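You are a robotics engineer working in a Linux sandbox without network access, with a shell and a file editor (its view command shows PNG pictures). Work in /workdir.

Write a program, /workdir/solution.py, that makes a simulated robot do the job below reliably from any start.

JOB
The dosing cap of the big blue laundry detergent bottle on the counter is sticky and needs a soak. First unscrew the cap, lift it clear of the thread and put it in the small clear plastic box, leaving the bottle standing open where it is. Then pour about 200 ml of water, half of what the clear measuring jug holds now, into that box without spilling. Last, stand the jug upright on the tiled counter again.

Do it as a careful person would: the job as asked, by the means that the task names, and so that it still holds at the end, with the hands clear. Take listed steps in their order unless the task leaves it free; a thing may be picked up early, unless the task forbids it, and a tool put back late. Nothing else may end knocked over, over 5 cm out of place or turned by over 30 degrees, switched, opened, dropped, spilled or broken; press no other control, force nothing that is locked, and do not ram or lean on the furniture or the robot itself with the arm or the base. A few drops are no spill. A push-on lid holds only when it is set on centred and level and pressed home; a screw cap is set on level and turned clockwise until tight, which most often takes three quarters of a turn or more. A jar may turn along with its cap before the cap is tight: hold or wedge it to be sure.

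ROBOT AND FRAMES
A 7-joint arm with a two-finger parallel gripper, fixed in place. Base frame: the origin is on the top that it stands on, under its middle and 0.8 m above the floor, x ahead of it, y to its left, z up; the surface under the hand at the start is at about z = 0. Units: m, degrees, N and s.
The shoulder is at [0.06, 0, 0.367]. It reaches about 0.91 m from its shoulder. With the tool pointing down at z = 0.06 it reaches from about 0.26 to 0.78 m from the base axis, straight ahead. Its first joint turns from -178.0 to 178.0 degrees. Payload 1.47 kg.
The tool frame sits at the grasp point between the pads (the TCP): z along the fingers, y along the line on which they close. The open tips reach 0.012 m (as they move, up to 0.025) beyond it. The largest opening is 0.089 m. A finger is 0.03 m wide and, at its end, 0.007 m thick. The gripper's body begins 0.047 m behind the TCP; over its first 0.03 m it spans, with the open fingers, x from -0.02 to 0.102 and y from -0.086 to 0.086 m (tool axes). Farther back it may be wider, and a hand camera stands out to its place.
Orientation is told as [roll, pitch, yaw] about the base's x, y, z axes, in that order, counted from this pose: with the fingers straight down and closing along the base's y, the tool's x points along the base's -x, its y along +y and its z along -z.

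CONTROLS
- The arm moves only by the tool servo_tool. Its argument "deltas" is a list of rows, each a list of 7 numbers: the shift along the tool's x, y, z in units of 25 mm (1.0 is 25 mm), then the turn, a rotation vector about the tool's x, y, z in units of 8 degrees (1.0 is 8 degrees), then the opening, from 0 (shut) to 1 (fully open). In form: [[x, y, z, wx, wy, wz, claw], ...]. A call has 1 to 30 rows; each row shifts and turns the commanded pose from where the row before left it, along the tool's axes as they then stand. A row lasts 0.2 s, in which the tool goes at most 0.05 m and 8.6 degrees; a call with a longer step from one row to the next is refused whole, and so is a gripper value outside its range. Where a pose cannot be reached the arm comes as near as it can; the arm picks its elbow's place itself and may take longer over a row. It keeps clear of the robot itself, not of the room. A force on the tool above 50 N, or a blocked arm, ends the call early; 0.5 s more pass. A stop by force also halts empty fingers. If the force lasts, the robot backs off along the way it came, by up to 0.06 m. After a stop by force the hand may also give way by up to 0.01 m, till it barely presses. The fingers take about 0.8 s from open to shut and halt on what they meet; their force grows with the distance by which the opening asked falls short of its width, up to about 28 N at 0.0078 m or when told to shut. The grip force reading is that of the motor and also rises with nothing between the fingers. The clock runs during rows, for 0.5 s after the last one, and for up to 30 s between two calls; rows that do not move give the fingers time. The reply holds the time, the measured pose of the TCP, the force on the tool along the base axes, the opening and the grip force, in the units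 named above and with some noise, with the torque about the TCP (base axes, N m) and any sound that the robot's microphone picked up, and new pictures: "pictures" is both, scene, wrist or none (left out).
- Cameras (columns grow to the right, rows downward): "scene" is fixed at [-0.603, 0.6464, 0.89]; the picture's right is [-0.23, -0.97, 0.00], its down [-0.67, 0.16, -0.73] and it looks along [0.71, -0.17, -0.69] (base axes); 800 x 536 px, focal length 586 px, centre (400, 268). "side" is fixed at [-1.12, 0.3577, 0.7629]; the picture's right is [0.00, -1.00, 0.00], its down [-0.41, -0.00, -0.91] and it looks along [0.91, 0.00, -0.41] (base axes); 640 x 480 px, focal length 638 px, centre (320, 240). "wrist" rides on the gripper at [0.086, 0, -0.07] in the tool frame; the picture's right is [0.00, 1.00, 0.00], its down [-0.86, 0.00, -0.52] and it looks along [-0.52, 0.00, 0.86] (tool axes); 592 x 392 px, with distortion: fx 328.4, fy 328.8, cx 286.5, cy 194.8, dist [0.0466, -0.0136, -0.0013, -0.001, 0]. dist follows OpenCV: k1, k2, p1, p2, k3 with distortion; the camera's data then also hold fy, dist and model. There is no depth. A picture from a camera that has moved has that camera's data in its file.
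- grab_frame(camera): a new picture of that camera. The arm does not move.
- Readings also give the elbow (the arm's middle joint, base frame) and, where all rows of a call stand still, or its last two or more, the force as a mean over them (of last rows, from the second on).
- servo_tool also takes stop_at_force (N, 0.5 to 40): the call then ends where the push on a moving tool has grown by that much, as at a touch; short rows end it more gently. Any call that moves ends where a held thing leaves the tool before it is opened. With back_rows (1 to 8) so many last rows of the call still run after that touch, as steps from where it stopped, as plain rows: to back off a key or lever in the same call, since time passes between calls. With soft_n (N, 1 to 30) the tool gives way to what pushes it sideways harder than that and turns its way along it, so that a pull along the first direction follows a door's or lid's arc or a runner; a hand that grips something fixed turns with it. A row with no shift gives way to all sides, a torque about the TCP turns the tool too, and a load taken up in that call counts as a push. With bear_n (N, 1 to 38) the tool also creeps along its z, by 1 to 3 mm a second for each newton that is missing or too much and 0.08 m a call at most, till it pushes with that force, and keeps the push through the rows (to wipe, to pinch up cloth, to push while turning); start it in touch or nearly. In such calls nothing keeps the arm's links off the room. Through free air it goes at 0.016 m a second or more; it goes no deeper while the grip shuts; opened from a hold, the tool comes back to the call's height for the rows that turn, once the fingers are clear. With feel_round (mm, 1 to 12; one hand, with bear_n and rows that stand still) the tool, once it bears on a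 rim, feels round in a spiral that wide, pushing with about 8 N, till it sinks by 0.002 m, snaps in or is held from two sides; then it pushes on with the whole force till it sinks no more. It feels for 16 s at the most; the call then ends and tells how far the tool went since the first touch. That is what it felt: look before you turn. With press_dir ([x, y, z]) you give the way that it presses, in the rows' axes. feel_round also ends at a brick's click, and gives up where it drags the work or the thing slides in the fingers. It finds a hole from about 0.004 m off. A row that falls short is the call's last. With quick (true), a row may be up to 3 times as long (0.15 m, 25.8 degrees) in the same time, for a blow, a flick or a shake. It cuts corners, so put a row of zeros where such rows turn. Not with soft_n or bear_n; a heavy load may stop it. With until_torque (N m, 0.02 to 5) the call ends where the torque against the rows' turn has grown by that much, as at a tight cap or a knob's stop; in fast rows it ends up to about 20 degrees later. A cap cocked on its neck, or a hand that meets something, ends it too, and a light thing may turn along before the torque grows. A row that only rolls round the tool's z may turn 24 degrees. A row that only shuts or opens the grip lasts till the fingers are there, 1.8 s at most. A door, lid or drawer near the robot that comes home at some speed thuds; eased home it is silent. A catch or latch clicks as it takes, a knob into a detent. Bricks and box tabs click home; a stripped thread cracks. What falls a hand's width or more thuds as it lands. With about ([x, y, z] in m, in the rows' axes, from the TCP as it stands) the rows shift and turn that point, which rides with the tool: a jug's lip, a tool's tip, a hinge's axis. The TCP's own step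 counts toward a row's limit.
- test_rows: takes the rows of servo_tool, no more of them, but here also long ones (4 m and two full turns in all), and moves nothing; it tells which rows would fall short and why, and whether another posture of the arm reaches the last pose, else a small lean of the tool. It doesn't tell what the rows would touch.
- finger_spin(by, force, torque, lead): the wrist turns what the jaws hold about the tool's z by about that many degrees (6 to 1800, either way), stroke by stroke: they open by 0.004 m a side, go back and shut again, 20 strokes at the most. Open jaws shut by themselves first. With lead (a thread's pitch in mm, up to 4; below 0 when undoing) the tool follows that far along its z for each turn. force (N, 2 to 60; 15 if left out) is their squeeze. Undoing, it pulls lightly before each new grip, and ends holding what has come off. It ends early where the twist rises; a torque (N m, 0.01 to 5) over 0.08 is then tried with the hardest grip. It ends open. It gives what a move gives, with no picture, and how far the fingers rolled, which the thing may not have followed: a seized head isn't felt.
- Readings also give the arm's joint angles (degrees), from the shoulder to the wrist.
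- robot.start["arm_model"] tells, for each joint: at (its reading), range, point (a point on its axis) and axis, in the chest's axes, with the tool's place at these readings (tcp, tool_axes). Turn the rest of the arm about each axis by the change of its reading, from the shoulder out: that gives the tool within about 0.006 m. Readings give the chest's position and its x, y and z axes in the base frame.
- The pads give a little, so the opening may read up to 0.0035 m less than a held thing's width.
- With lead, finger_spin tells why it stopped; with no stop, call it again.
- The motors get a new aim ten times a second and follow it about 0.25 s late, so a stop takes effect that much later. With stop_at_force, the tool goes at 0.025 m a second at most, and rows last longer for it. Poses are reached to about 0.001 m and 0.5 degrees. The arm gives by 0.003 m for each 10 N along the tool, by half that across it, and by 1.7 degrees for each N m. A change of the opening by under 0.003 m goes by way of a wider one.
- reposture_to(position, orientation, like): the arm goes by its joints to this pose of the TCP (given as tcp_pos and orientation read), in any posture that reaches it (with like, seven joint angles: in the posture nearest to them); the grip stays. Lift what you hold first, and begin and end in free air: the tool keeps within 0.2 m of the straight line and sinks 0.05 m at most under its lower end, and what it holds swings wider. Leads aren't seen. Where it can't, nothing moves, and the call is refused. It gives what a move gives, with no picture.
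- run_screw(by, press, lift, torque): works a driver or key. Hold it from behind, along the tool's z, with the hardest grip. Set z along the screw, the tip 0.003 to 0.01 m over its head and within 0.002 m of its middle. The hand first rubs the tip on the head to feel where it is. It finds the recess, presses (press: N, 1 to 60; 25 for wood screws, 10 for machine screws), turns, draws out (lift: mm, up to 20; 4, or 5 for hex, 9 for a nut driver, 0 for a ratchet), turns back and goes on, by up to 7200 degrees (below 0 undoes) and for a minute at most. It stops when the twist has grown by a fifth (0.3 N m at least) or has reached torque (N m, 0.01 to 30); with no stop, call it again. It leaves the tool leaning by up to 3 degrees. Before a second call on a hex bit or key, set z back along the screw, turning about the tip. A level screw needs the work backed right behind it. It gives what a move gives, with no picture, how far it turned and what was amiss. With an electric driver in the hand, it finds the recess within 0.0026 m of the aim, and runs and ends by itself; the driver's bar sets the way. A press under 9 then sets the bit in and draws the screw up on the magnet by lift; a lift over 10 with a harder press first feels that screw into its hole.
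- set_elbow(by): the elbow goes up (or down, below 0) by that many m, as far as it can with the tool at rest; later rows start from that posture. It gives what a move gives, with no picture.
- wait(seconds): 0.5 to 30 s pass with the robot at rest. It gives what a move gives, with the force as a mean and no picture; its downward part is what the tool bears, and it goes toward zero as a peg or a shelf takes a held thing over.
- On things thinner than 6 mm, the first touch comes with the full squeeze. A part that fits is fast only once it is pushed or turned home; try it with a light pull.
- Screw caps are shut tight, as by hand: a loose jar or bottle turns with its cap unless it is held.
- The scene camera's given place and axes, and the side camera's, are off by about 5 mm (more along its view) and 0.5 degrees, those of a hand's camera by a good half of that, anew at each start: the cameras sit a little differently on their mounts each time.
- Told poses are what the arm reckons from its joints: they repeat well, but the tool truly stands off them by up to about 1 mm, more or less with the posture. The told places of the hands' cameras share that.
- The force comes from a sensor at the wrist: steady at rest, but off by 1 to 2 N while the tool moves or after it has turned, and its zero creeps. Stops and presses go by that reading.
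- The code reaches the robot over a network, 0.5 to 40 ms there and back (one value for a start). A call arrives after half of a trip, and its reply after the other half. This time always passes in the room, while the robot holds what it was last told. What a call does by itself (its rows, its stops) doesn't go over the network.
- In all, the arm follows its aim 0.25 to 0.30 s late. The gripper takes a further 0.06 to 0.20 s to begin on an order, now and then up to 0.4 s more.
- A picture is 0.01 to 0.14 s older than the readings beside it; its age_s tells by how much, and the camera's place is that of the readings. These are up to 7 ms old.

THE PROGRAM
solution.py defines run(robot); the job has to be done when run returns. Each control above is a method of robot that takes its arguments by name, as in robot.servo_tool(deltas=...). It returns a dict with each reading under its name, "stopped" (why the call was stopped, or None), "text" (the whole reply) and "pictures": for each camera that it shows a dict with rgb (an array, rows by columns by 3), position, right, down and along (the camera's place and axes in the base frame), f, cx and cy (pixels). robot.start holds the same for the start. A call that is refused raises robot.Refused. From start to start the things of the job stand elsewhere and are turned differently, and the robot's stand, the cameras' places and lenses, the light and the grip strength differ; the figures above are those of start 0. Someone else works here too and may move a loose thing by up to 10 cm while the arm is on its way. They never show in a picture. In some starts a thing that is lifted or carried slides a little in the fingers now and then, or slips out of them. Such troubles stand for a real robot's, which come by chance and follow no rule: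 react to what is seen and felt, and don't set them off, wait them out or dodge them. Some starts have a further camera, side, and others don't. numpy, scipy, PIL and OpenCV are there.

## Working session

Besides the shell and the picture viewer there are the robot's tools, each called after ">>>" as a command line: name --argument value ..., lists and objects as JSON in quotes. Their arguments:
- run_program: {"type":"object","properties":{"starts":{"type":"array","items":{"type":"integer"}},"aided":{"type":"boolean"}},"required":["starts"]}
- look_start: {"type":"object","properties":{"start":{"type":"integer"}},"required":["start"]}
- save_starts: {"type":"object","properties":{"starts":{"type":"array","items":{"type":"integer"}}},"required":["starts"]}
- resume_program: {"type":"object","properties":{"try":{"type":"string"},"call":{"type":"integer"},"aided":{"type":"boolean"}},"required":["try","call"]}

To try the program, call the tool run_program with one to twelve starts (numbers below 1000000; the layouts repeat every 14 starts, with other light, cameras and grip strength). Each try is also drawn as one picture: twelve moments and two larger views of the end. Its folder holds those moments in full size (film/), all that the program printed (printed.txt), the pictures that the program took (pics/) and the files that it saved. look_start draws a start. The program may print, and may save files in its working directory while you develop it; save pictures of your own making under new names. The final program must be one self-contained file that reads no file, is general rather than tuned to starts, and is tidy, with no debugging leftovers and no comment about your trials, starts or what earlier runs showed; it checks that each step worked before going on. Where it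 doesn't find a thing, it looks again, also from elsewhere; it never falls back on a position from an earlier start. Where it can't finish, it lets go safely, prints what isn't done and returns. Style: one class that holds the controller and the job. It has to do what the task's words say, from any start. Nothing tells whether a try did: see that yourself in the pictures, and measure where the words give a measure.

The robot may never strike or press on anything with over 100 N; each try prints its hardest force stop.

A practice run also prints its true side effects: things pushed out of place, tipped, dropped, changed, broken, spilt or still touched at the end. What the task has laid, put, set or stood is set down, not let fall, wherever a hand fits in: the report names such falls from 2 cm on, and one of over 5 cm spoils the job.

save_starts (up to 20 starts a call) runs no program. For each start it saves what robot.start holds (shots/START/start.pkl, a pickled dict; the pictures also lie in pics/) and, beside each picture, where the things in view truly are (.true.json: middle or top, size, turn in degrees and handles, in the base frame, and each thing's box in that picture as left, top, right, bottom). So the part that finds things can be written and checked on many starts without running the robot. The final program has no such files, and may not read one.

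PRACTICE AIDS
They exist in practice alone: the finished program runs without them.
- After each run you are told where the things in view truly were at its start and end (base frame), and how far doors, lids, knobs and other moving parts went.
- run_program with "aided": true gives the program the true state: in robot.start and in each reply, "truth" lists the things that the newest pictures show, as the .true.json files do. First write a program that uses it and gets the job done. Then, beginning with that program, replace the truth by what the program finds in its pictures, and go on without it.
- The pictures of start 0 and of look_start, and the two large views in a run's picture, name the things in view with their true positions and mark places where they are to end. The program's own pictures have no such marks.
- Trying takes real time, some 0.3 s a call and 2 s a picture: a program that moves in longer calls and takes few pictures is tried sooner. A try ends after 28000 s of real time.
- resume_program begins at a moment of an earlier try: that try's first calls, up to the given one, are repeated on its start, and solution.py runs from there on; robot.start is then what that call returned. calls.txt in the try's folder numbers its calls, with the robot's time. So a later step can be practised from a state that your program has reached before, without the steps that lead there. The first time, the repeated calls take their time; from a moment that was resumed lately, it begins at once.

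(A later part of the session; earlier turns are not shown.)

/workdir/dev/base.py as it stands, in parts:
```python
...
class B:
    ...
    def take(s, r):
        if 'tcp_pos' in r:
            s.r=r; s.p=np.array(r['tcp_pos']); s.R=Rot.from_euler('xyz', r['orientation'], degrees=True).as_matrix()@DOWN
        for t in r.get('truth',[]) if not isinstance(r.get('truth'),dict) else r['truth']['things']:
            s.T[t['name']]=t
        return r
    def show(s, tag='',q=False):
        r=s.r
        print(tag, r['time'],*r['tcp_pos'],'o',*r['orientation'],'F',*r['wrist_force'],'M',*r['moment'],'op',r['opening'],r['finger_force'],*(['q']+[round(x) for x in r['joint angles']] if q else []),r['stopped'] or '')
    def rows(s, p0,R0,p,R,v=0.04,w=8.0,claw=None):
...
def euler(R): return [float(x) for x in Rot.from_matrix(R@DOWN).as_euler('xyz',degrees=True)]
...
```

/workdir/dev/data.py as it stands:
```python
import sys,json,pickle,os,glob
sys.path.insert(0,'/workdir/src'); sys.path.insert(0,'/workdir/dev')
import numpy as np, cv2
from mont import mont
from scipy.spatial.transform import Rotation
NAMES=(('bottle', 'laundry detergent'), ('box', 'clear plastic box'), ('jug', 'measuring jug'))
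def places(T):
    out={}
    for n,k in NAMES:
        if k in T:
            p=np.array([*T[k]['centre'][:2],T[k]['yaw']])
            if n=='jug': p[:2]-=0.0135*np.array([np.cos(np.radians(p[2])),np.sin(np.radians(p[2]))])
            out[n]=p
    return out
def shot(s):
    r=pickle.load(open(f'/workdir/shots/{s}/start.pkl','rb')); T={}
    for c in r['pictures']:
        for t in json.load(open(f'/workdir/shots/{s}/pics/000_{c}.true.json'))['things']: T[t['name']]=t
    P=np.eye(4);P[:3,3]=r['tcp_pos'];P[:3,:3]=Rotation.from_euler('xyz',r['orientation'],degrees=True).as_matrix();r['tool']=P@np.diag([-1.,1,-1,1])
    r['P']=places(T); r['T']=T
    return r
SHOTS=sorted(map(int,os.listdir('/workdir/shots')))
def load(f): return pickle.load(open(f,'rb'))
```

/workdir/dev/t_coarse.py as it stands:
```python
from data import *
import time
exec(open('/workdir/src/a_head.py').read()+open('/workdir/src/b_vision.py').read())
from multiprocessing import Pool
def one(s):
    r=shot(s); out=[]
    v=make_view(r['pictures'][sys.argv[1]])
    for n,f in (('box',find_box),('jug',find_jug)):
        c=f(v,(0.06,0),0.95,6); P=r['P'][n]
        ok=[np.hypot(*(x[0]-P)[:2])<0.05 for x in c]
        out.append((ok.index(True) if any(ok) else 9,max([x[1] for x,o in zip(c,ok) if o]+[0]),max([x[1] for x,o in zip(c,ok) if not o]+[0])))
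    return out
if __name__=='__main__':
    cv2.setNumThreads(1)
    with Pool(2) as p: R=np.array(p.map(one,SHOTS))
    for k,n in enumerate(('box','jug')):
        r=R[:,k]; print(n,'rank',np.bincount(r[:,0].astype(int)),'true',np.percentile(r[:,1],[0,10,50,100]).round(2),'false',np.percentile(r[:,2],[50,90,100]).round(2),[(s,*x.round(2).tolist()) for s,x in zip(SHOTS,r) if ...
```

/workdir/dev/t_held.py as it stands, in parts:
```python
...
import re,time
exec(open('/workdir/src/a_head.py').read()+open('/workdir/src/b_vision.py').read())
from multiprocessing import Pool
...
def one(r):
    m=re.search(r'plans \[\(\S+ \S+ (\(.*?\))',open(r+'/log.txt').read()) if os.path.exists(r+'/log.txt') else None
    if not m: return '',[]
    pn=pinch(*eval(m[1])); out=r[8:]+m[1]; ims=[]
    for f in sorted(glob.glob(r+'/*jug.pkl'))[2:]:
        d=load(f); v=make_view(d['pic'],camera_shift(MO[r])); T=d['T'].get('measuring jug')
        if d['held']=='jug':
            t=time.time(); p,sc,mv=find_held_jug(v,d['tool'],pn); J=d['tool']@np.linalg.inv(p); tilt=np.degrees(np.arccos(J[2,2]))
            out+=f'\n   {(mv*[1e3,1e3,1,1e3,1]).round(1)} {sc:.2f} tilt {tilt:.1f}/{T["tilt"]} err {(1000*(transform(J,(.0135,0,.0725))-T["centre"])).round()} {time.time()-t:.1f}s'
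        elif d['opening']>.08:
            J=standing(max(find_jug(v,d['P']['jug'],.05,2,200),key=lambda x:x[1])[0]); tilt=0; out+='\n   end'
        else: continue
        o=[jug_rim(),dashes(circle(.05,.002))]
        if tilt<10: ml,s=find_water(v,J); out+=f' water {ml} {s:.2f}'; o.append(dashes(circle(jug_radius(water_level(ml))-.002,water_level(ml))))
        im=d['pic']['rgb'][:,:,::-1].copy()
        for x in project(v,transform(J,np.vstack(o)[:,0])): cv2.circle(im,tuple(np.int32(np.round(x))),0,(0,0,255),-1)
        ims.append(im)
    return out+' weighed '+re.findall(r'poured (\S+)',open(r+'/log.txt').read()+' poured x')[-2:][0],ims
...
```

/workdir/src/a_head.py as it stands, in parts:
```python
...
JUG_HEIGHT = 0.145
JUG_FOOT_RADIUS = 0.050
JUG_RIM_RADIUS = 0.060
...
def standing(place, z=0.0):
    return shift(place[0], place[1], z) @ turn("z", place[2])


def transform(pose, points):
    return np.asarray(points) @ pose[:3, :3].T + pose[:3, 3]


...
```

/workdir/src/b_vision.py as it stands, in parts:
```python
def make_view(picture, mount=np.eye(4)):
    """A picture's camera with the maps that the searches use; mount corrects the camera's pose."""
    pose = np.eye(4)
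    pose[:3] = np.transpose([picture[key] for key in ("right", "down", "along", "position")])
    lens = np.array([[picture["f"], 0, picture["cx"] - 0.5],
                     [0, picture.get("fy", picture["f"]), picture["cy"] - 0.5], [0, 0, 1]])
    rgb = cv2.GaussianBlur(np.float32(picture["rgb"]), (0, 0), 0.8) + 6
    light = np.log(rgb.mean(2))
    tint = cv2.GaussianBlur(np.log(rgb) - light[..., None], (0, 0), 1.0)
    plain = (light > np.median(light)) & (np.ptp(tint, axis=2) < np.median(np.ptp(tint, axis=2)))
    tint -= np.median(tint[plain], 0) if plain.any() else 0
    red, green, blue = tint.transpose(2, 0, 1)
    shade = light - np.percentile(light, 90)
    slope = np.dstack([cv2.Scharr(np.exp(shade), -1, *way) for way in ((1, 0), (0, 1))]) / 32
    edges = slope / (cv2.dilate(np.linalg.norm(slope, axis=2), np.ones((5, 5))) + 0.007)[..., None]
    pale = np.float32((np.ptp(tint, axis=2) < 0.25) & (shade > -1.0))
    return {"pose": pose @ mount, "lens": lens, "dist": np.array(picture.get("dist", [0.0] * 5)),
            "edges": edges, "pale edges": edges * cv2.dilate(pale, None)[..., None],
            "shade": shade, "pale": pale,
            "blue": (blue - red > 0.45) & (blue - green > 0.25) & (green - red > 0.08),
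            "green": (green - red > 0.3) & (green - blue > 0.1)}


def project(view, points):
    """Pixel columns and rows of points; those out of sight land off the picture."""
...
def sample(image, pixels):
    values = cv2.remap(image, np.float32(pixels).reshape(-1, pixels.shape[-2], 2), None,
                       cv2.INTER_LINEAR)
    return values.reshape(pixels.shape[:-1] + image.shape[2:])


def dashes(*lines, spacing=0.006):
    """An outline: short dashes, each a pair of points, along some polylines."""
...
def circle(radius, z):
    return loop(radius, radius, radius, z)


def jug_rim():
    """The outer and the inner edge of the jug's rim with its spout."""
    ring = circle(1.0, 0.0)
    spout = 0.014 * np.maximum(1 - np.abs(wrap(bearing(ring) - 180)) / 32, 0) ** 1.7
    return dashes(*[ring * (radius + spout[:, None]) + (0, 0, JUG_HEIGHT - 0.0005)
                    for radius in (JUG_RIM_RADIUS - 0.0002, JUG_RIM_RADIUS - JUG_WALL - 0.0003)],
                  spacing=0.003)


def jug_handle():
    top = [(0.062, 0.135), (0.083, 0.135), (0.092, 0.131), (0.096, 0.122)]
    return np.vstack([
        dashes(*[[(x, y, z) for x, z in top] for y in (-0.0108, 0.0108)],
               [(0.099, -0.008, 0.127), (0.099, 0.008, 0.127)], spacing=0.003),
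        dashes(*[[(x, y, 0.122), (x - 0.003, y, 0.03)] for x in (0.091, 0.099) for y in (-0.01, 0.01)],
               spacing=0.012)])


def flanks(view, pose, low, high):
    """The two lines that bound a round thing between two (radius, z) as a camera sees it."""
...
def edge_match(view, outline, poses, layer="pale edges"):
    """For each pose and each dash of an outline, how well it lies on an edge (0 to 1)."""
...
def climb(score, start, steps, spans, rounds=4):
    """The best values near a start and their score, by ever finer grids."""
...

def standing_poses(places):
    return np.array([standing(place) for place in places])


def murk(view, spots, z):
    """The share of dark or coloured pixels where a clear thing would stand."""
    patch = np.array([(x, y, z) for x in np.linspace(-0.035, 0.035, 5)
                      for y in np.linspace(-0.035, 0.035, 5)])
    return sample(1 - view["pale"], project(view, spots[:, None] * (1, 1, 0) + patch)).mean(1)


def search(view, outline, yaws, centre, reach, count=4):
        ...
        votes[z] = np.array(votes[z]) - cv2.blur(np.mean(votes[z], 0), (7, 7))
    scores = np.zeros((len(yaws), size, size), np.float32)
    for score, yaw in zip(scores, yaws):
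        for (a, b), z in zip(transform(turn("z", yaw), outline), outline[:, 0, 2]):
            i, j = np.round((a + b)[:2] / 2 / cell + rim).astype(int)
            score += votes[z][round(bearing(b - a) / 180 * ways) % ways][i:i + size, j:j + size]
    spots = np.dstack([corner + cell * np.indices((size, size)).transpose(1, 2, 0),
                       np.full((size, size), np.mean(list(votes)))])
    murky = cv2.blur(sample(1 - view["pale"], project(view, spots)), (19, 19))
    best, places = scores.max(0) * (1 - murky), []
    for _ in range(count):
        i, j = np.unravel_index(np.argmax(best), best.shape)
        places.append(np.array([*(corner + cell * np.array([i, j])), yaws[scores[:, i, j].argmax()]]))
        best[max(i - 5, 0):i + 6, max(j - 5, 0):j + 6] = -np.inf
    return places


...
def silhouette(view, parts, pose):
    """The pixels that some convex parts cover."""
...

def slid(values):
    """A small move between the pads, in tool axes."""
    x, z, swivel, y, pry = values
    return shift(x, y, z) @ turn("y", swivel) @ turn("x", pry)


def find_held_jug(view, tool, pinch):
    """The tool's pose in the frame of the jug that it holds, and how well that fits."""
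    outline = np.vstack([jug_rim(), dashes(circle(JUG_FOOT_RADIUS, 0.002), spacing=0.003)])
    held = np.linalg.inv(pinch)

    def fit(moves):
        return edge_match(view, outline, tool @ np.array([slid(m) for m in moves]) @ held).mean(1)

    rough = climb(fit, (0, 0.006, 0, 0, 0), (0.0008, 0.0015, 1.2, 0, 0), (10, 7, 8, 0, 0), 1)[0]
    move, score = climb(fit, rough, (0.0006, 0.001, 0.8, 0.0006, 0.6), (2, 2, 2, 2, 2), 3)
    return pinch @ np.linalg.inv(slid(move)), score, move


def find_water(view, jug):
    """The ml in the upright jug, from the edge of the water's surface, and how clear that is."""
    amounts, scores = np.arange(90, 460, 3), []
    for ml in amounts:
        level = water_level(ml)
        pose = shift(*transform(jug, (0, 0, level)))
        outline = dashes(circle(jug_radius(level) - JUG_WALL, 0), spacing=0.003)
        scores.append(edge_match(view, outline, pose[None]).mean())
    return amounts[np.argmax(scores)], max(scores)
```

View /tmp/m.png

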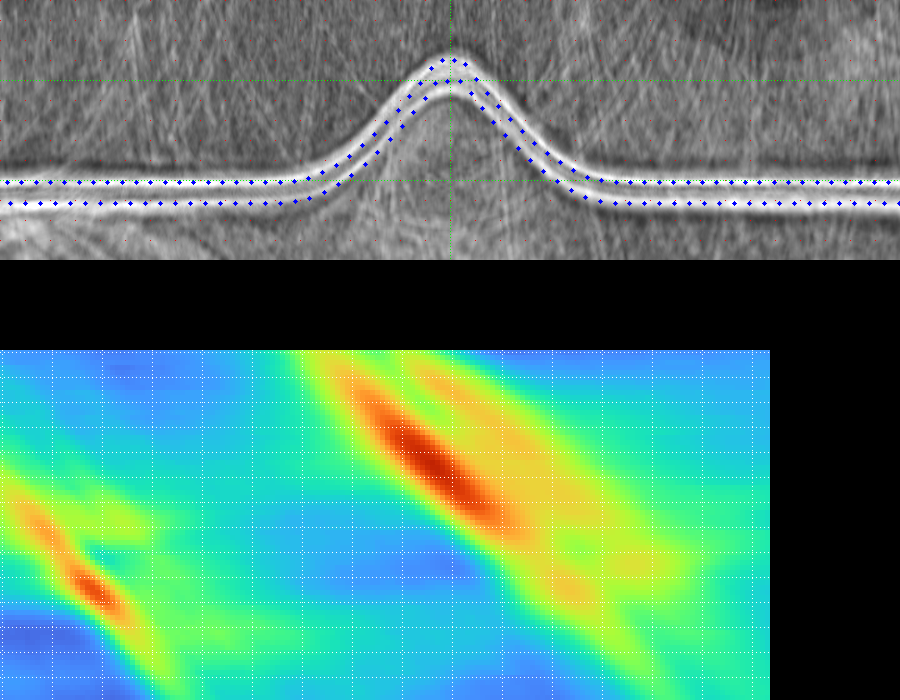

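```bash
cd /workdir && python - <<'E'
s=open('src/b_vision.py').read()
a=s.index('def jug_rim'); b=s.index('def jug_handle')
s=s[:a]+'''def jug_rim():
    """The outer and the inner edge of the jug's rim with its spout."""
    angles = np.arange(-180, 181, 2)
    ring = np.c_[-np.cos(np.radians(angles)), np.sin(np.radians(angles)), 0 * angles]
    spout = np.interp(abs(angles), (0, 3, 10, 15, 20, 25, 32), (12.3, 11.7, 7.5, 4.5, 2.4, 1, 0))
    return dashes(*[ring * (radius + spout[:, None] / 1000) + (0, 0, JUG_HEIGHT - 0.0005)
                    for radius in (JUG_RIM_RADIUS, JUG_RIM_RADIUS - 0.0024)], spacing=0.003)


'''+s[b:]
a=s.index('def slid'); b=s.index('def find_water')
s=s[:a]+'''def find_held_jug(view, tool, pinch):
    """The tool's pose in the frame of the jug that it holds, and how well that fits."""
    held = np.linalg.inv(pinch)
    jug = tool @ held
    foot = dashes(circle(JUG_FOOT_RADIUS, 0.002), spacing=0.003)
    mouth = cv2.erode(silhouette(view, [jug_rim()[:, 0]], jug), np.ones((15, 15)))
    sides = flanks(view, jug, (JUG_FOOT_RADIUS, 0), (JUG_RIM_RADIUS, JUG_HEIGHT))
    outline = np.vstack([jug_rim(), foot[sample(mouth, project(view, transform(jug, foot[:, 0]))) == 0]]
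                        + [dashes(side, spacing=0.006) for side in sides])
    outline = outline[sample(np.ones_like(mouth), project(view, transform(jug, outline[:, 0]))) > 0]

    def fit(moves):
        return edge_match(view, outline, tool @ small_moves(moves) @ held).mean(1)

    rough = climb(fit, (0, 0, 0.006, 0, 0, 0), (0.0008, 0.0008, 0.0012, 0, 1.0, 0), (8, 1, 9, 0, 9, 0), 1)[0]
    move, score = climb(fit, rough, (0.0005, 0.0004, 0.0008, 0.5, 0.6, 0), (2, 2, 2, 2, 2, 0), 3)
    return pinch @ np.linalg.inv(small_moves([move])[0]), score, move[[0,2,4,1,3]]


'''+s[b:]
s=s.replace('''def standing_poses(places):
    return np.array([standing(place) for place in places])
''','''def small_moves(values):
    """Poses from rows of a shift and a rotation vector."""
    values = np.asarray(values)
    poses = np.tile(np.eye(4), (len(values), 1, 1))
    poses[:, :3, :3] = Rotation.from_rotvec(values[:, 3:], degrees=True).as_matrix()
    poses[:, :3, 3] = values[:, :3]
    return poses


def standing_poses(places):
    return small_moves(np.insert(places, [2, 2, 2], 0.0, axis=1))
''')
open('src/b_vision.py','w').write(s)
E
cd dev; sed -i "s/out+=f'\\\\n   {(mv.*/out+=f' | {sc:.2f} {tilt-T[\"tilt\"]:.1f} {(1000*(transform(J,(.0135,0,.0725))-T[\"centre\"])).round().astype(int)}'/; s/out+='\\\\n   end'/out+=' | end'/; s/ water {ml} {s:.2f}/ w{ml}/" t_held.py; time OMP_NUM_THREADS=1 python t_held.py
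```

```text
012_start0(90, -1, 25) | 0.39 -0.5 [ 1  2 -1] w411 | 0.34 0.1 [ -2   0 -13] w177 | 0.35 -0.3 [-10   0  -8] | 0.34 -0.1 [-13   0  -6] | 0.33 -0.6 [ -1   1 -12] w129 | end w225 weighed 1.79
012_start1(-90, 1, 25) | 0.41 -0.3 [-2 -1  1] w405 | 0.36 -1.2 [ 1 -1  2] w393 | 0.38 0.4 [-1  0 -3] | 0.39 -0.3 [-1 -1 -2] | 0.34 0.0 [-2 -1 -1] w282 | end w276 weighed 1.55
012_start11(105, -1, 25) | 0.35 1.0 [  2   2 -10] w165 | 0.37 0.2 [ 2  1 -6] w141 | 0.36 1.4 [-5  2 -8] | 0.34 1.0 [-6  2 -7] | 0.38 0.3 [ 2  0 -5] w90 | end w219 weighed 1.87
012_start12(70, -1, 12) | 0.31 -0.6 [ 2  0 -4] w123 | 0.30 -0.5 [ 0 -1 -9] w459 | 0.37 0.4 [ 1  0 -2] | 0.27 1.1 [ 4 -6 -4] | 0.35 -0.3 [ 2  0 -4] w252 | end w207 weighed 1.8
012_start13(-70, -1, 0) | 0.41 0.1 [ 0  1 -1] w405 weighed x
012_start2(90, -1, 25) | 0.33 0.4 [-3  0 -7] w156 | 0.31 -0.1 [  0  -1 -12] w168 | 0.34 -0.0 [-10   0  -9] | 0.35 0.2 [-14   1  -7] | 0.32 -0.4 [ 1 -1 -8] w300 | end w258 weighed 1.43
012_start3(90, -1, 25) | 0.34 -0.5 [-2  4 -4] w138 | 0.39 -0.2 [-1  3 -1] w411 | 0.34 -0.4 [ 3 -3 -8] | 0.38 -0.5 [-1  2 -3] | 0.37 -0.3 [-1  3  0] w216 | end w219 weighed 1.93
012_start4(-90, 1, 0) | 0.29 2.0 [-3 -4  1] w360 | 0.35 0.5 [0 1 0] w129 | 0.35 0.2 [ 0  2 -1] | 0.34 0.5 [ 0  1 -1] | 0.36 -1.1 [0 2 1] w291 | end w264 weighed 1.11
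012_start5(90, -1, 0) | 0.39 -0.1 [ 0 -1  0] w411 | 0.28 3.1 [ 1 -5  2] w351 | 0.35 -0.8 [-1 -1  0] | 0.29 -0.5 [-1  0  1] | 0.30 0.9 [-2  3 10] w171 | end w228 weighed 1.16
012_start7(70, -1, 25) | 0.43 -0.4 [-1  0 -2] w414 | 0.36 -0.7 [ -2  -1 -18] w171 | 0.43 -0.4 [-1  1 -1] | 0.39 1.2 [-2  1  0] | 0.38 -0.6 [ -2   0 -15] w111 | end w195 weighed 1.75
012_start8(70, -1, 25) | 0.38 -0.5 [ 1  3 -2] w117 | 0.34 0.1 [ -3   2 -13] w183 | 0.36 1.0 [  6  -1 -10] | 0.29 0.8 [ 8 -2 -7] | 0.34 -0.0 [ -4   2 -13] w135 | end w222 weighed 2.0
010_start10(70, -1, 25) | 0.37 0.4 [  0  -3 -17] w204 | 0.37 1.0 [ 2 -1 -7] w447 | 0.35 0.2 [-1  4 -6] | 0.35 0.7 [-3  6 -6] | 0.35 0.4 [  3   1 -14] w312 | end w216 weighed 1.81
010_start16(90, -1, 25) | 0.36 0.7 [-2 -2 -8] w135 | 0.37 -0.2 [ 2  0 -3] w417 | 0.40 0.1 [ 0  0 -4] | 0.39 0.1 [-1  0 -3] | 0.34 -0.1 [ 3  0 -2] w225 | end w216 weighed 1.74
real	1m7.324s
user	1m34.040s
sys	0m2.974s
```

```bash
cd /workdir && python - <<'E'
s=open('src/b_vision.py').read()
a=s.index('    rough = climb(fit, (0, 0, 0.006'); b=s.index('def find_water')
s=s[:a]+'''    move, score = evolve(fit, (0, 0, 0.006, 0, 0, 0), (0.008, 0.002, 0.012, 2, 9, 1.5))
    return pinch @ np.linalg.inv(small_moves([move])[0]), score, move[[0,2,4,1,3]]


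'''+s[b:]
s=s.replace('''def small_moves(''','''def evolve(score, middle, spans):
    """The best values within some spans and their score, where they lie on a narrow ridge."""
    dice = np.random.default_rng(0)
    pool = dice.uniform(-1, 1, (4000, len(middle)))
    scores = np.concatenate([score(middle + part * spans) for part in np.split(pool, 8)])
    for keep in np.geomspace(200, 20, 30).astype(int):
        best = np.argsort(-scores)[:keep]
        a, b, c = pool[dice.choice(best, (3, 400))]
        tries = np.clip(a + dice.uniform(0.05, 0.7, (400, 1)) * (b - c), -1, 1)
        pool, scores = np.vstack([pool[best], tries]), np.r_[scores[best], score(middle + tries * spans)]
    return middle + pool[np.argmax(scores)] * spans, scores.max()


def small_moves(''')
open('src/b_vision.py','w').write(s)
E
cd dev; time OMP_NUM_THREADS=1 python t_held.py
```

```text
012_start0(90, -1, 25) | 0.41 -0.4 [ 0  2 -3] w102 | 0.39 0.8 [-1 -1  2] w96 | 0.40 -0.4 [ 0 -1 -1] | 0.41 -0.3 [ 0 -1 -1] | 0.36 -0.4 [ 0  0 -1] w231 | end w225 weighed 1.79
012_start1(-90, 1, 25) | 0.44 -0.1 [-2 -1  2] w399 | 0.41 0.3 [-1 -1  0] w408 | 0.43 -0.1 [-1 -1 -2] | 0.40 -0.2 [-2 -2 -2] | 0.39 0.3 [-3 -1  0] w276 | end w276 weighed 1.55
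012_start11(105, -1, 25) | 0.40 0.7 [ 2  0 -8] w150 | 0.38 0.4 [ 2  1 -7] w147 | 0.38 0.1 [ 0  0 -3] | 0.36 -0.4 [ 0  1 -3] | 0.38 0.3 [ 2  1 -6] w90 | end w219 weighed 1.87
012_start12(70, -1, 12) | 0.32 -0.4 [ 2  0 -1] w111 | 0.35 -0.6 [ 1  0 -3] w420 | 0.38 0.7 [ 1  1 -1] | 0.35 0.2 [ 2  0 -1] | 0.37 -0.5 [ 1  0 -3] w246 | end w207 weighed 1.8
012_start13(-70, -1, 0) | 0.42 0.1 [ 0  0 -1] w408 weighed x
012_start2(90, -1, 25) | 0.38 -0.1 [-2  1 -3] w129 | 0.35 -0.2 [ 0 -1 -7] w138 | 0.38 0.8 [-7  0 -7] | 0.38 0.1 [-8 -1 -5] | 0.34 -0.3 [ 1 -1 -7] w294 | end w258 weighed 1.43
012_start3(90, -1, 25) | 0.42 -0.5 [-1  3  0] w414 | 0.41 -0.2 [-2  3  2] w102 | 0.41 -0.4 [-2  3 -2] | 0.42 -0.3 [-1  2 -2] | 0.40 -0.3 [-1  3  2] w210 | end w219 weighed 1.93
012_start4(-90, 1, 0) | 0.29 2.9 [ 1 -8  0] w339 | 0.36 0.9 [0 2 2] w117 | 0.40 0.1 [ 1  2 -1] | 0.35 0.5 [ 0  1 -1] | 0.40 -0.6 [0 2 0] w297 | end w264 weighed 1.11
012_start5(90, -1, 0) | 0.41 -0.1 [ 1 -1  0] w411 | 0.35 0.5 [-2 -1  0] w408 | 0.37 -0.7 [-2 -1  0] | 0.31 -0.3 [-1  0  1] | 0.34 -0.2 [-1  0  0] w228 | end w228 weighed 1.16
012_start7(70, -1, 25) | 0.44 -0.6 [-1  0 -1] w414 | 0.44 -0.6 [-1  0 -4] w90 | 0.46 -0.1 [-1  1 -1] | 0.41 -0.2 [ 0  1 -2] | 0.44 -0.3 [0 1 1] w228 | end w195 weighed 1.75
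012_start8(70, -1, 25) | 0.44 -0.3 [2 3 0] w402 | 0.36 -0.9 [-2  3 -7] w147 | 0.39 0.6 [ 3  1 -6] | 0.33 -0.1 [ 7 -2 -8] | 0.37 -0.2 [ -2   1 -19] w162 | end w222 weighed 2.0
010_start10(70, -1, 25) | 0.43 -0.1 [-1 -1  1] w393 | 0.39 0.4 [ 2 -2  0] w402 | 0.43 -0.3 [ 2 -1 -1] | 0.40 0.2 [ 1  0 -1] | 0.40 0.7 [ 2 -1 -4] w252 | end w216 weighed 1.81
010_start16(90, -1, 25) | 0.41 0.5 [ 0 -1 -3] w105 | 0.38 -0.4 [ 2  1 -1] w402 | 0.43 0.3 [ 1  0 -3] | 0.41 0.8 [ 2  0 -2] | 0.36 -0.2 [ 2  0 -7] w249 | end w216 weighed 1.74
real	0m52.196s
user	1m2.929s
sys	0m1.821s
```

```bash
cd /workdir && python - <<'E'
s=open('src/b_vision.py').read()
s=s.replace('''    outline = np.vstack([jug_rim(), foot[sample(mouth, project(view, transform(jug, foot[:, 0]))) == 0]]
                        + [dashes(side, spacing=0.006) for side in sides])
''','''    if jug[2, 2] > 0.8:  # Under water the foot seems nearer than it is.
        foot = foot[sample(mouth, project(view, transform(jug, foot[:, 0]))) == 0]
    outline = np.vstack([jug_rim(), foot] + [dashes(side) for side in sides])
''')
s=s.replace('''    return sample(1 - view["pale"], project(view, spots[:, None]''','''    return sample(view["murk"], project(view, spots[:, None]''').replace('''sample(1 - view["pale"], project(view, spots))''','''sample(view["murk"], project(view, spots))''')
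s=s.replace('''            "shade": shade, "pale": pale,
            "blue": (blue - red > 0.45) & (blue - green > 0.25) & (green - red > 0.08),
            "green": (green - red > 0.3) & (green - blue > 0.1)}''','''            "shade": shade, "blue": bluish, "murk": (1 - pale) * ~bluish,
            "vivid": np.float32((np.ptp(tint, axis=2) > 0.3) & ~bluish & ~brownish & (shade > -2))}''')
s=s.replace('''    return {"pose": pose @ mount''','''    bluish = (blue - red > 0.45) & (blue - green > 0.25) & (green - red > 0.08)
    brownish = (red > green) & (green > blue)
    return {"pose": pose @ mount''')
open('src/b_vision.py','w').write(s)
E
cd dev; OMP_NUM_THREADS=1 python t_held.py | cut -d'|' -f1,4,5; OMP_NUM_THREADS=1 python t_coarse.py wrist | cut -c1-900; cd ..; cut -c1-220 runs/012_start6/log.txt | tail -24; grep REFUSED runs/012*/log.txt | cut -c1-200
```

```text
012_start0(90, -1, 25) | 0.31 -0.4 [ 0 -1 -1] | 0.37 -0.3 [ 0 -1 -1] 
012_start1(-90, 1, 25) | 0.33 -0.1 [-1 -1 -2] | 0.33 -0.5 [-1 -1 -3] 
012_start11(105, -1, 25) | 0.28 0.5 [ 0  0 -3] | 0.29 0.5 [ 0 -1 -3] 
012_start12(70, -1, 12) | 0.34 0.7 [ 1  1 -1] | 0.32 0.2 [ 2 -1 -1] 
012_start13(-70, -1, 0) 
012_start2(90, -1, 25) | 0.29 0.9 [ 1 -2 -2] | 0.34 1.0 [ 0 -1 -2] 
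012_start3(90, -1, 25) | 0.32 -0.6 [-2  3 -2] | 0.38 -0.3 [-2  2 -2] 
012_start4(-90, 1, 0) | 0.40 0.1 [ 1  2 -1] | 0.35 0.5 [ 0  1 -1] 
012_start5(90, -1, 0) | 0.37 -0.7 [-2 -1  0] | 0.31 -0.3 [-1  0  1] 
012_start7(70, -1, 25) | 0.34 -0.2 [-1  1 -1] | 0.32 0.2 [ 0  0 -2] 
012_start8(70, -1, 25) | 0.28 0.8 [ 2  1 -4] | 0.26 0.2 [-2  2 -2] 
010_start10(70, -1, 25) | 0.32 -0.6 [ 2  0 -2] | 0.35 0.0 [ 2 -1 -1] 
010_start16(90, -1, 25) | 0.33 0.0 [ 1  0 -4] | 0.37 -0.1 [ 0  0 -3] 
box rank [44  0  0  1  0  0  0  0  0 15] true [0.   0.   0.42 0.58] false [0.28 0.32 0.36] [(3, 9.0, 0.0, 0.31), (8, 9.0, 0.0, 0.3), (10, 9.0, 0.0, 0.22), (12, 9.0, 0.0, 0.23), (13, 9.0, 0.0, 0.32), (17, 9.0, 0.0, 0.26), (19, 9.0, 0.0, 0.23), (101, 3.0, 0.25, 0.26), (106, 9.0, 0.0, 0.31), (107, 9.0, 0.0, 0.32), (108, 9.0, 0.0, 0.26), (121, 9.0, 0.0, 0.25), (122, 9.0, 0.0, 0.26), (125, 0.0, 0.28, 0.3), (135, 9.0, 0.0, 0.27), (136, 9.0, 0.0, 0.21), (138, 0.0, 0.29, 0.31), (139, 9.0, 0.0, 0.32)]
jug rank [34  1  0  1  0  0  0  0  0 24] true [0.   0.   0.23 0.46] false [0.16 0.21 0.25] [(0, 9.0, 0.0, 0.25), (1, 9.0, 0.0, 0.19), (4, 9.0, 0.0, 0.13), (5, 9.0, 0.0, 0.13), (6, 9.0, 0.0, 0.22), (7, 1.0, 0.19, 0.19), (10, 9.0, 0.0, 0.09), (11, 0.0, 0.14, 0.21), (15, 9.0, 0.0, 0.14), (18, 9.0, 0.0, 0.17), (19, 9.0, 0.0, 0.18), (100, 0.0, 0.17, 0.21), (102, 0.0, 0.15, 0.22), (103, 9.0, 0.0, 0.22), (108, 9.0, 0.0, 0.09), (109, 9.0, 0.0, 0.14), (113, 9.0, 0.0, 0.14), (114, 0.0, 0.19, 0.19), (116, 9.0, 0.0, 0.17), (117, 9.0, 0.0, 0.18), (118, 9.0, 0.0, 0.21), (119, 9.0, 0.0, 0.17), (120, 9.0, 0.0, 0.19), (122, 9.0, 0.0, 0.1), (127, 9.0, 0.0, 0.17), (129, 9.0, 0.0, 0.15), (130, 9.0, 0.0, 0.14), (131, 9.0, 0.0, 0.14), (136, 9.0, 0.0, 0.09)]
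back | 40.7 0.0115 -0.2198 0.2748 o 0.2 0.4 -27.5 F 0.1 0.1 0.2 M -0.03 0.01 0.0 op 0.0748 0.0 q -127 -55 23 164 20 69 87 
turned 240 | 48.8 0.0115 -0.2194 0.2773 o 0.5 0.3 -177.4 F -2.9 6.6 -0.6 M -1.03 -0.48 -0.04 op 0.0572 27.9 q -94 -52 -9 165 -7 66 -99 
pulled | 48.8 0.0115 -0.2194 0.2773 o 0.5 0.3 -177.4 F -2.9 6.6 -0.6 M -1.03 -0.48 -0.04 op 0.0572 27.9 q -94 -52 -9 165 -7 66 -99 
back | 57.5 0.012 -0.2186 0.2748 o 0.2 0.2 -27.6 F 0.2 0.3 0.1 M -0.04 0.03 -0.01 op 0.0752 0.2 q -143 -62 36 163 32 76 75 
turned 450 | 65.6 0.0117 -0.2192 0.2776 o -0.2 0.1 -177.3 F -2.1 5.7 -1.0 M -0.78 -0.25 -0.03 op 0.0568 27.5 q -93 -52 -9 165 -7 67 -98 
   in hand 9 lid [0. 0. 6.] 0
lifted | 68.2 0.0115 -0.2187 0.308 o -0.2 0.1 -177.4 F 0.0 0.1 0.3 M -0.01 0.0 0.0 op 0.0568 27.5 q -92 -53 -8 160 -7 73 -98 stopped in row 2: the arm was blocked (arm near the robot's body); the commanded pose is now th
   in hand 10 lid [0. 0. 5.] 0
cap cost [1.34 1.03  inf 0.72 1.02 1.02] | 68.2 0.0115 -0.2187 0.308 o -0.2 0.1 -177.4 F 0.0 0.1 0.3 M -0.01 0.0 0.0 op 0.0568 27.5 q -92 -53 -8 160 -7 73 -98 stopped in row 2: the arm was blocked (arm near the robot's b
FAILED | 68.9 0.0115 -0.2187 0.308 o -0.2 0.1 -177.4 F -0.2 0.2 0.4 M -0.03 -0.03 0.0 op 0.0568 27.7 q -92 -53 -8 160 -7 73 -98 stopped in row 1: the arm was blocked (arm near the robot's body); the commanded pose is now
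time: 68.9
tcp_pos: [0.0115, -0.2187, 0.308]
orientation: [-0.2, 0.1, -177.4]
wrist_force: [-0.2, 0.2, 0.4]
moment: [-0.03, -0.03, 0.0]
opening: 0.0568
finger_force: 27.7
joint angles: [-92.4, -53.2, -8.5, 160.4, -7.1, 72.8, -98.0]
elbow: [0.061, 0.2041, 0.5839]
joints allow a turn about the tool's z of: [280.0, 0.0]
chest position: [0.0001, 0.0001, 0.367]
chest axes: [[1.0, 0.0, 0.0], [0.0, 1.0, 0.0], [0.0, 0.0, 1.0]]
stops so far: 2
stopped in row 1: the arm was blocked (arm near the robot's body); the commanded pose is now the measured one
runs/012_start12/log.txt:REFUSED -61.0 -49.0 31.0 123.0 29.0 93.0 78.0 | 0.0 0.3774 -0.0831 0.4412 o 0.0 0.0 0.0 F 0.0 0.0 0.0 M 0.0 0.0 0.0 op 0.0887 0.1 q -103 -64 46 121 43 108 117 
runs/012_start5/log.txt:REFUSED -82.0 -41.0 0.0 140.0 0.0 81.0 0.0 | 5.0 0.295 -0.2194 0.4432 o 0.7 -0.2 163.2 F 1.3 0.3 -0.8 M -0.04 0.17 0.01 op 0.0887 0.0 q -43 -30 0 126 -1 84 -26 
runs/012_start5/log.txt:REFUSED -82.0 -41.0 0.0 140.0 0.0 81.0 0.0 | 103.6 0.2737 -0.2076 0.3996 o -0.1 3.2 136.3 F 0.4 0.5 -0.3 M -0.07 0.04 0.0 op 0.0887 0.1 q -42 -39 -2 139 -1 76 1 
runs/012_start5/log.txt:REFUSED -82.0 -45.0 0.0 142.0 0.0 83.0 0.0 | 190.2 0.0341 -0.2587 0.4007 o -4.3 0.0 108.1 F 0.2 0.0 -0.4 M -0.01 0.03 0.0 op 0.0887 0.1 q -47 -54 -33 139 -22 90 4 
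```

```bash
cd /workdir && cp $(ls runs/012_start6/film/* | tail -1) /tmp/m.png; tail -8 runs/012_start6/calls.txt; python - <<'E'
import pickle
print(pickle.load(open('/workdir/shots/0/start.pkl','rb'))['arm_model'])
E
```

```text
35 57.5 s servo_tool
36 59.2 s servo_tool
37 65.6 s servo_tool
38 66.6 s servo_tool
39 66.7 s grab_frame
40 68.2 s servo_tool
41 68.2 s grab_frame
42 68.9 s servo_tool
{'at': [45.44, -16.34, 6.42, 107.77, 1.78, 88.42, -128.44], 'range': [[-175.0, 175.0], [-116.0, 118.0], [-175.0, 175.0], [-3.0, 181.0], [-175.0, 175.0], [-95.0, 178.0], [-175.0, 175.0]], 'point': [[0.06, 0.0, 0.0], [0.06, 0.0, 0.0], [0.0022, -0.0587, 0.2812], [0.0331, -0.0189, 0.2959], [0.2454, 0.2524, 0.3642], [0.2454, 0.2524, 0.3642], [0.2927, 0.3119, 0.2673]], 'axis': [[0.0, 0.0, 1.0], [-0.7125, 0.7017, 0.0], [-0.1974, -0.2004, 0.9596], [-0.7834, 0.6208, -0.0315], [0.6215, 0.7829, -0.0266], [-0.7832, 0.6217, -0.0004], [0.001, 0.0005, -1.0]], 'slides': [False, False, False, False, False, False, False], 'tcp': [0.2929, 0.312, 0.1175], 'tool_axes': [[-1.0, 0.0, -0.001], [0.0, 1.0, 0.0005], [0.001, 0.0005, -1.0]]}
```

View /tmp/m.png

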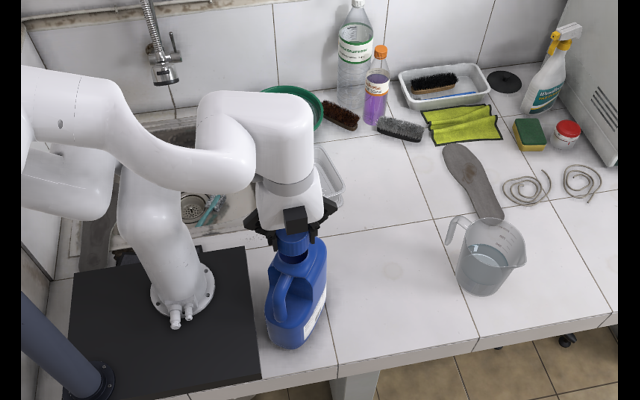

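```bash
cd /workdir && cat > dev/e7.py <<'E'
def run(robot):
    b=B(robot); b.claw=0.0
    def el(t): print(t,b.r['elbow'],end=' '); b.show(q=True)
    for d in ([0,0,.03],[0,-.03,.01],[.03,0,.01],[-.03,0,.01],[0,-.03,.03]):
        print(d,robot.test_rows(deltas=b.rows(b.p,b.R,b.p+d,b.R))['text'][:250])
    b.move(b.p+[0,0,0.03],v=0.01); el('up')
    b.take(robot.set_elbow(by=-0.01)); el('elbow'); print(b.r['text'][-200:])
    b.move(b.p+[0,0,0.03],v=0.01); el('up')
    for q in ([-125,-55,25,160,20,70,-125],):
        try: b.take(robot.reposture_to(position=b.p.tolist(),orientation=euler(b.R),like=q)); el('rep')
        except robot.Refused as e: print(e)
    b.move(b.p+[0,0,0.06],v=0.01); el('up')
    b.move([.25,-.3,.4],v=0.03); el('over')
E
cat dev/base.py dev/e7.py > solution.py
```

```text
(no output)
```

>>> resume_program --try "012_start6" --call 40 --aided true

```text
start 6: the program ran to its end; ended at 77 s after 11 calls; force stops 0; side effects: laundry detergent/cap is still touched; picture: runs/017_start6/film.png
truly, at the start (base frame, m): laundry detergent middle [0.012, -0.219, 0.142], turned 144.0 degrees; lid middle [0.012, -0.219, 0.267], turned 144.0 degrees; clear plastic box middle [0.347, -0.314, 0.03], turned -78.0 degrees; measuring jug middle [0.036, -0.62, 0.073], turned 32.0 degrees; tiled counter top [0.29, -0.65, 0.0], turned -90.0 degrees; spray head middle [0.469, -0.017, 0.305], turned to 0.0 degrees (shut -25.0, open 30.0); bottle cap middle [0.554, -0.524, 0.229], turned -140.0 degrees; bottle cap middle [0.642, -0.483, 0.319], turned -125.0 degrees; tap gooseneck middle [0.566, -0.006, 0.404], turned to 0.0 degrees (shut -20.0, open 15.0)
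truly, at the end (base frame, m): laundry detergent middle [0.012, -0.219, 0.142], turned 145.0 degrees; lid middle [0.252, -0.3, 0.395], turned -125.0 degrees; clear plastic box middle [0.347, -0.314, 0.03], turned -78.0 degrees; measuring jug middle [0.036, -0.62, 0.073], turned 32.0 degrees; tiled counter top [0.29, -0.65, 0.0], turned -90.0 degrees; spray head middle [0.469, -0.017, 0.305], turned to 0.0 degrees (shut -25.0, open 30.0); clear lid middle [0.346, -0.309, 0.003], turned -78.0 degrees; bottle cap middle [0.554, -0.524, 0.229], turned -140.0 degrees; tap gooseneck middle [0.566, -0.006, 0.404], turned to 0.0 degrees (shut -20.0, open 15.0); bottle cap middle [0.642, -0.483, 0.319], turned -125.0 degrees
truly, parts that move: spray head turns from -25 (shut) to 30 (open) degrees: 0 at the start, 0 to 0 on the way, 0 at the end; tap gooseneck turns from -20 (shut) to 15 (open) degrees: 0 at the start, 0 to 0 on the way, 0 at the end; right insole heel turns from -75 (shut) to 75 (open) degrees: 0 at the start, 0 to 0 on the way, 0 at the end; tap lever turns from 0 (shut) to 90 (open) degrees: 0 at the start, 0 to 0 on the way, 0 at the end
[0, 0, 0.03] every row is in reach
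[0, -0.03, 0.01] every row is in reach
[0.03, 0, 0.01] every row is in reach
[-0.03, 0, 0.01] every row is in reach
[0, -0.03, 0.03] every row is in reach
up [0.0598, 0.2039, 0.5842]  69.1 0.0116 -0.2184 0.3085 o -0.2 0.1 -177.3 F -0.2 0.3 0.1 M -0.04 -0.03 -0.01 op 0.0568 27.8 q -92 -53 -9 160 -7 73 -98 stopped in row 2: the arm was blocked (arm near the robot's body); the commanded pose is now the measured one
elbow [0.1761, 0.1739, 0.579]  70.3 0.0116 -0.2185 0.3085 o -0.2 0.1 -177.4 F -0.4 0.2 0.4 M -0.04 -0.06 -0.01 op 0.0568 27.8 q -120 -54 14 160 12 74 -118 
 [-120.0, -54.4, 14.5, 160.2, 12.3, 73.9, -117.6]
elbow: [0.1761, 0.1739, 0.579]
chest position: [0.0001, 0.0001, 0.367]
chest axes: [[1.0, 0.0, 0.0], [0.0, 1.0, 0.0], [0.0, 0.0, 1.0]]
stops so far: 2
up [0.1779, 0.1741, 0.5779]  71.7 0.0117 -0.2182 0.3387 o -0.1 0.1 -177.4 F -0.5 0.4 -0.3 M -0.06 -0.07 0.0 op 0.0568 27.2 q -121 -55 14 156 11 79 -118 
rep [0.1829, 0.1718, 0.577]  72.5 0.0116 -0.2185 0.3389 o -0.1 0.1 -177.4 F -0.1 0.0 0.1 M 0.0 -0.01 0.0 op 0.0568 26.8 q -122 -55 15 155 12 79 -119 
up [0.1832, 0.1652, 0.582]  74.3 0.0115 -0.2186 0.3984 o -0.1 0.1 -177.4 F -0.3 0.1 0.4 M -0.02 -0.04 0.0 op 0.0568 28.1 q -123 -54 13 145 10 88 -119 
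over [0.18, 0.119, 0.612]  76.6 0.2507 -0.2994 0.4013 o -0.1 0.0 -177.4 F -0.7 0.3 0.0 M -0.06 -0.11 -0.01 op 0.0568 27.1 q -122 -41 47 126 29 85 -88
```

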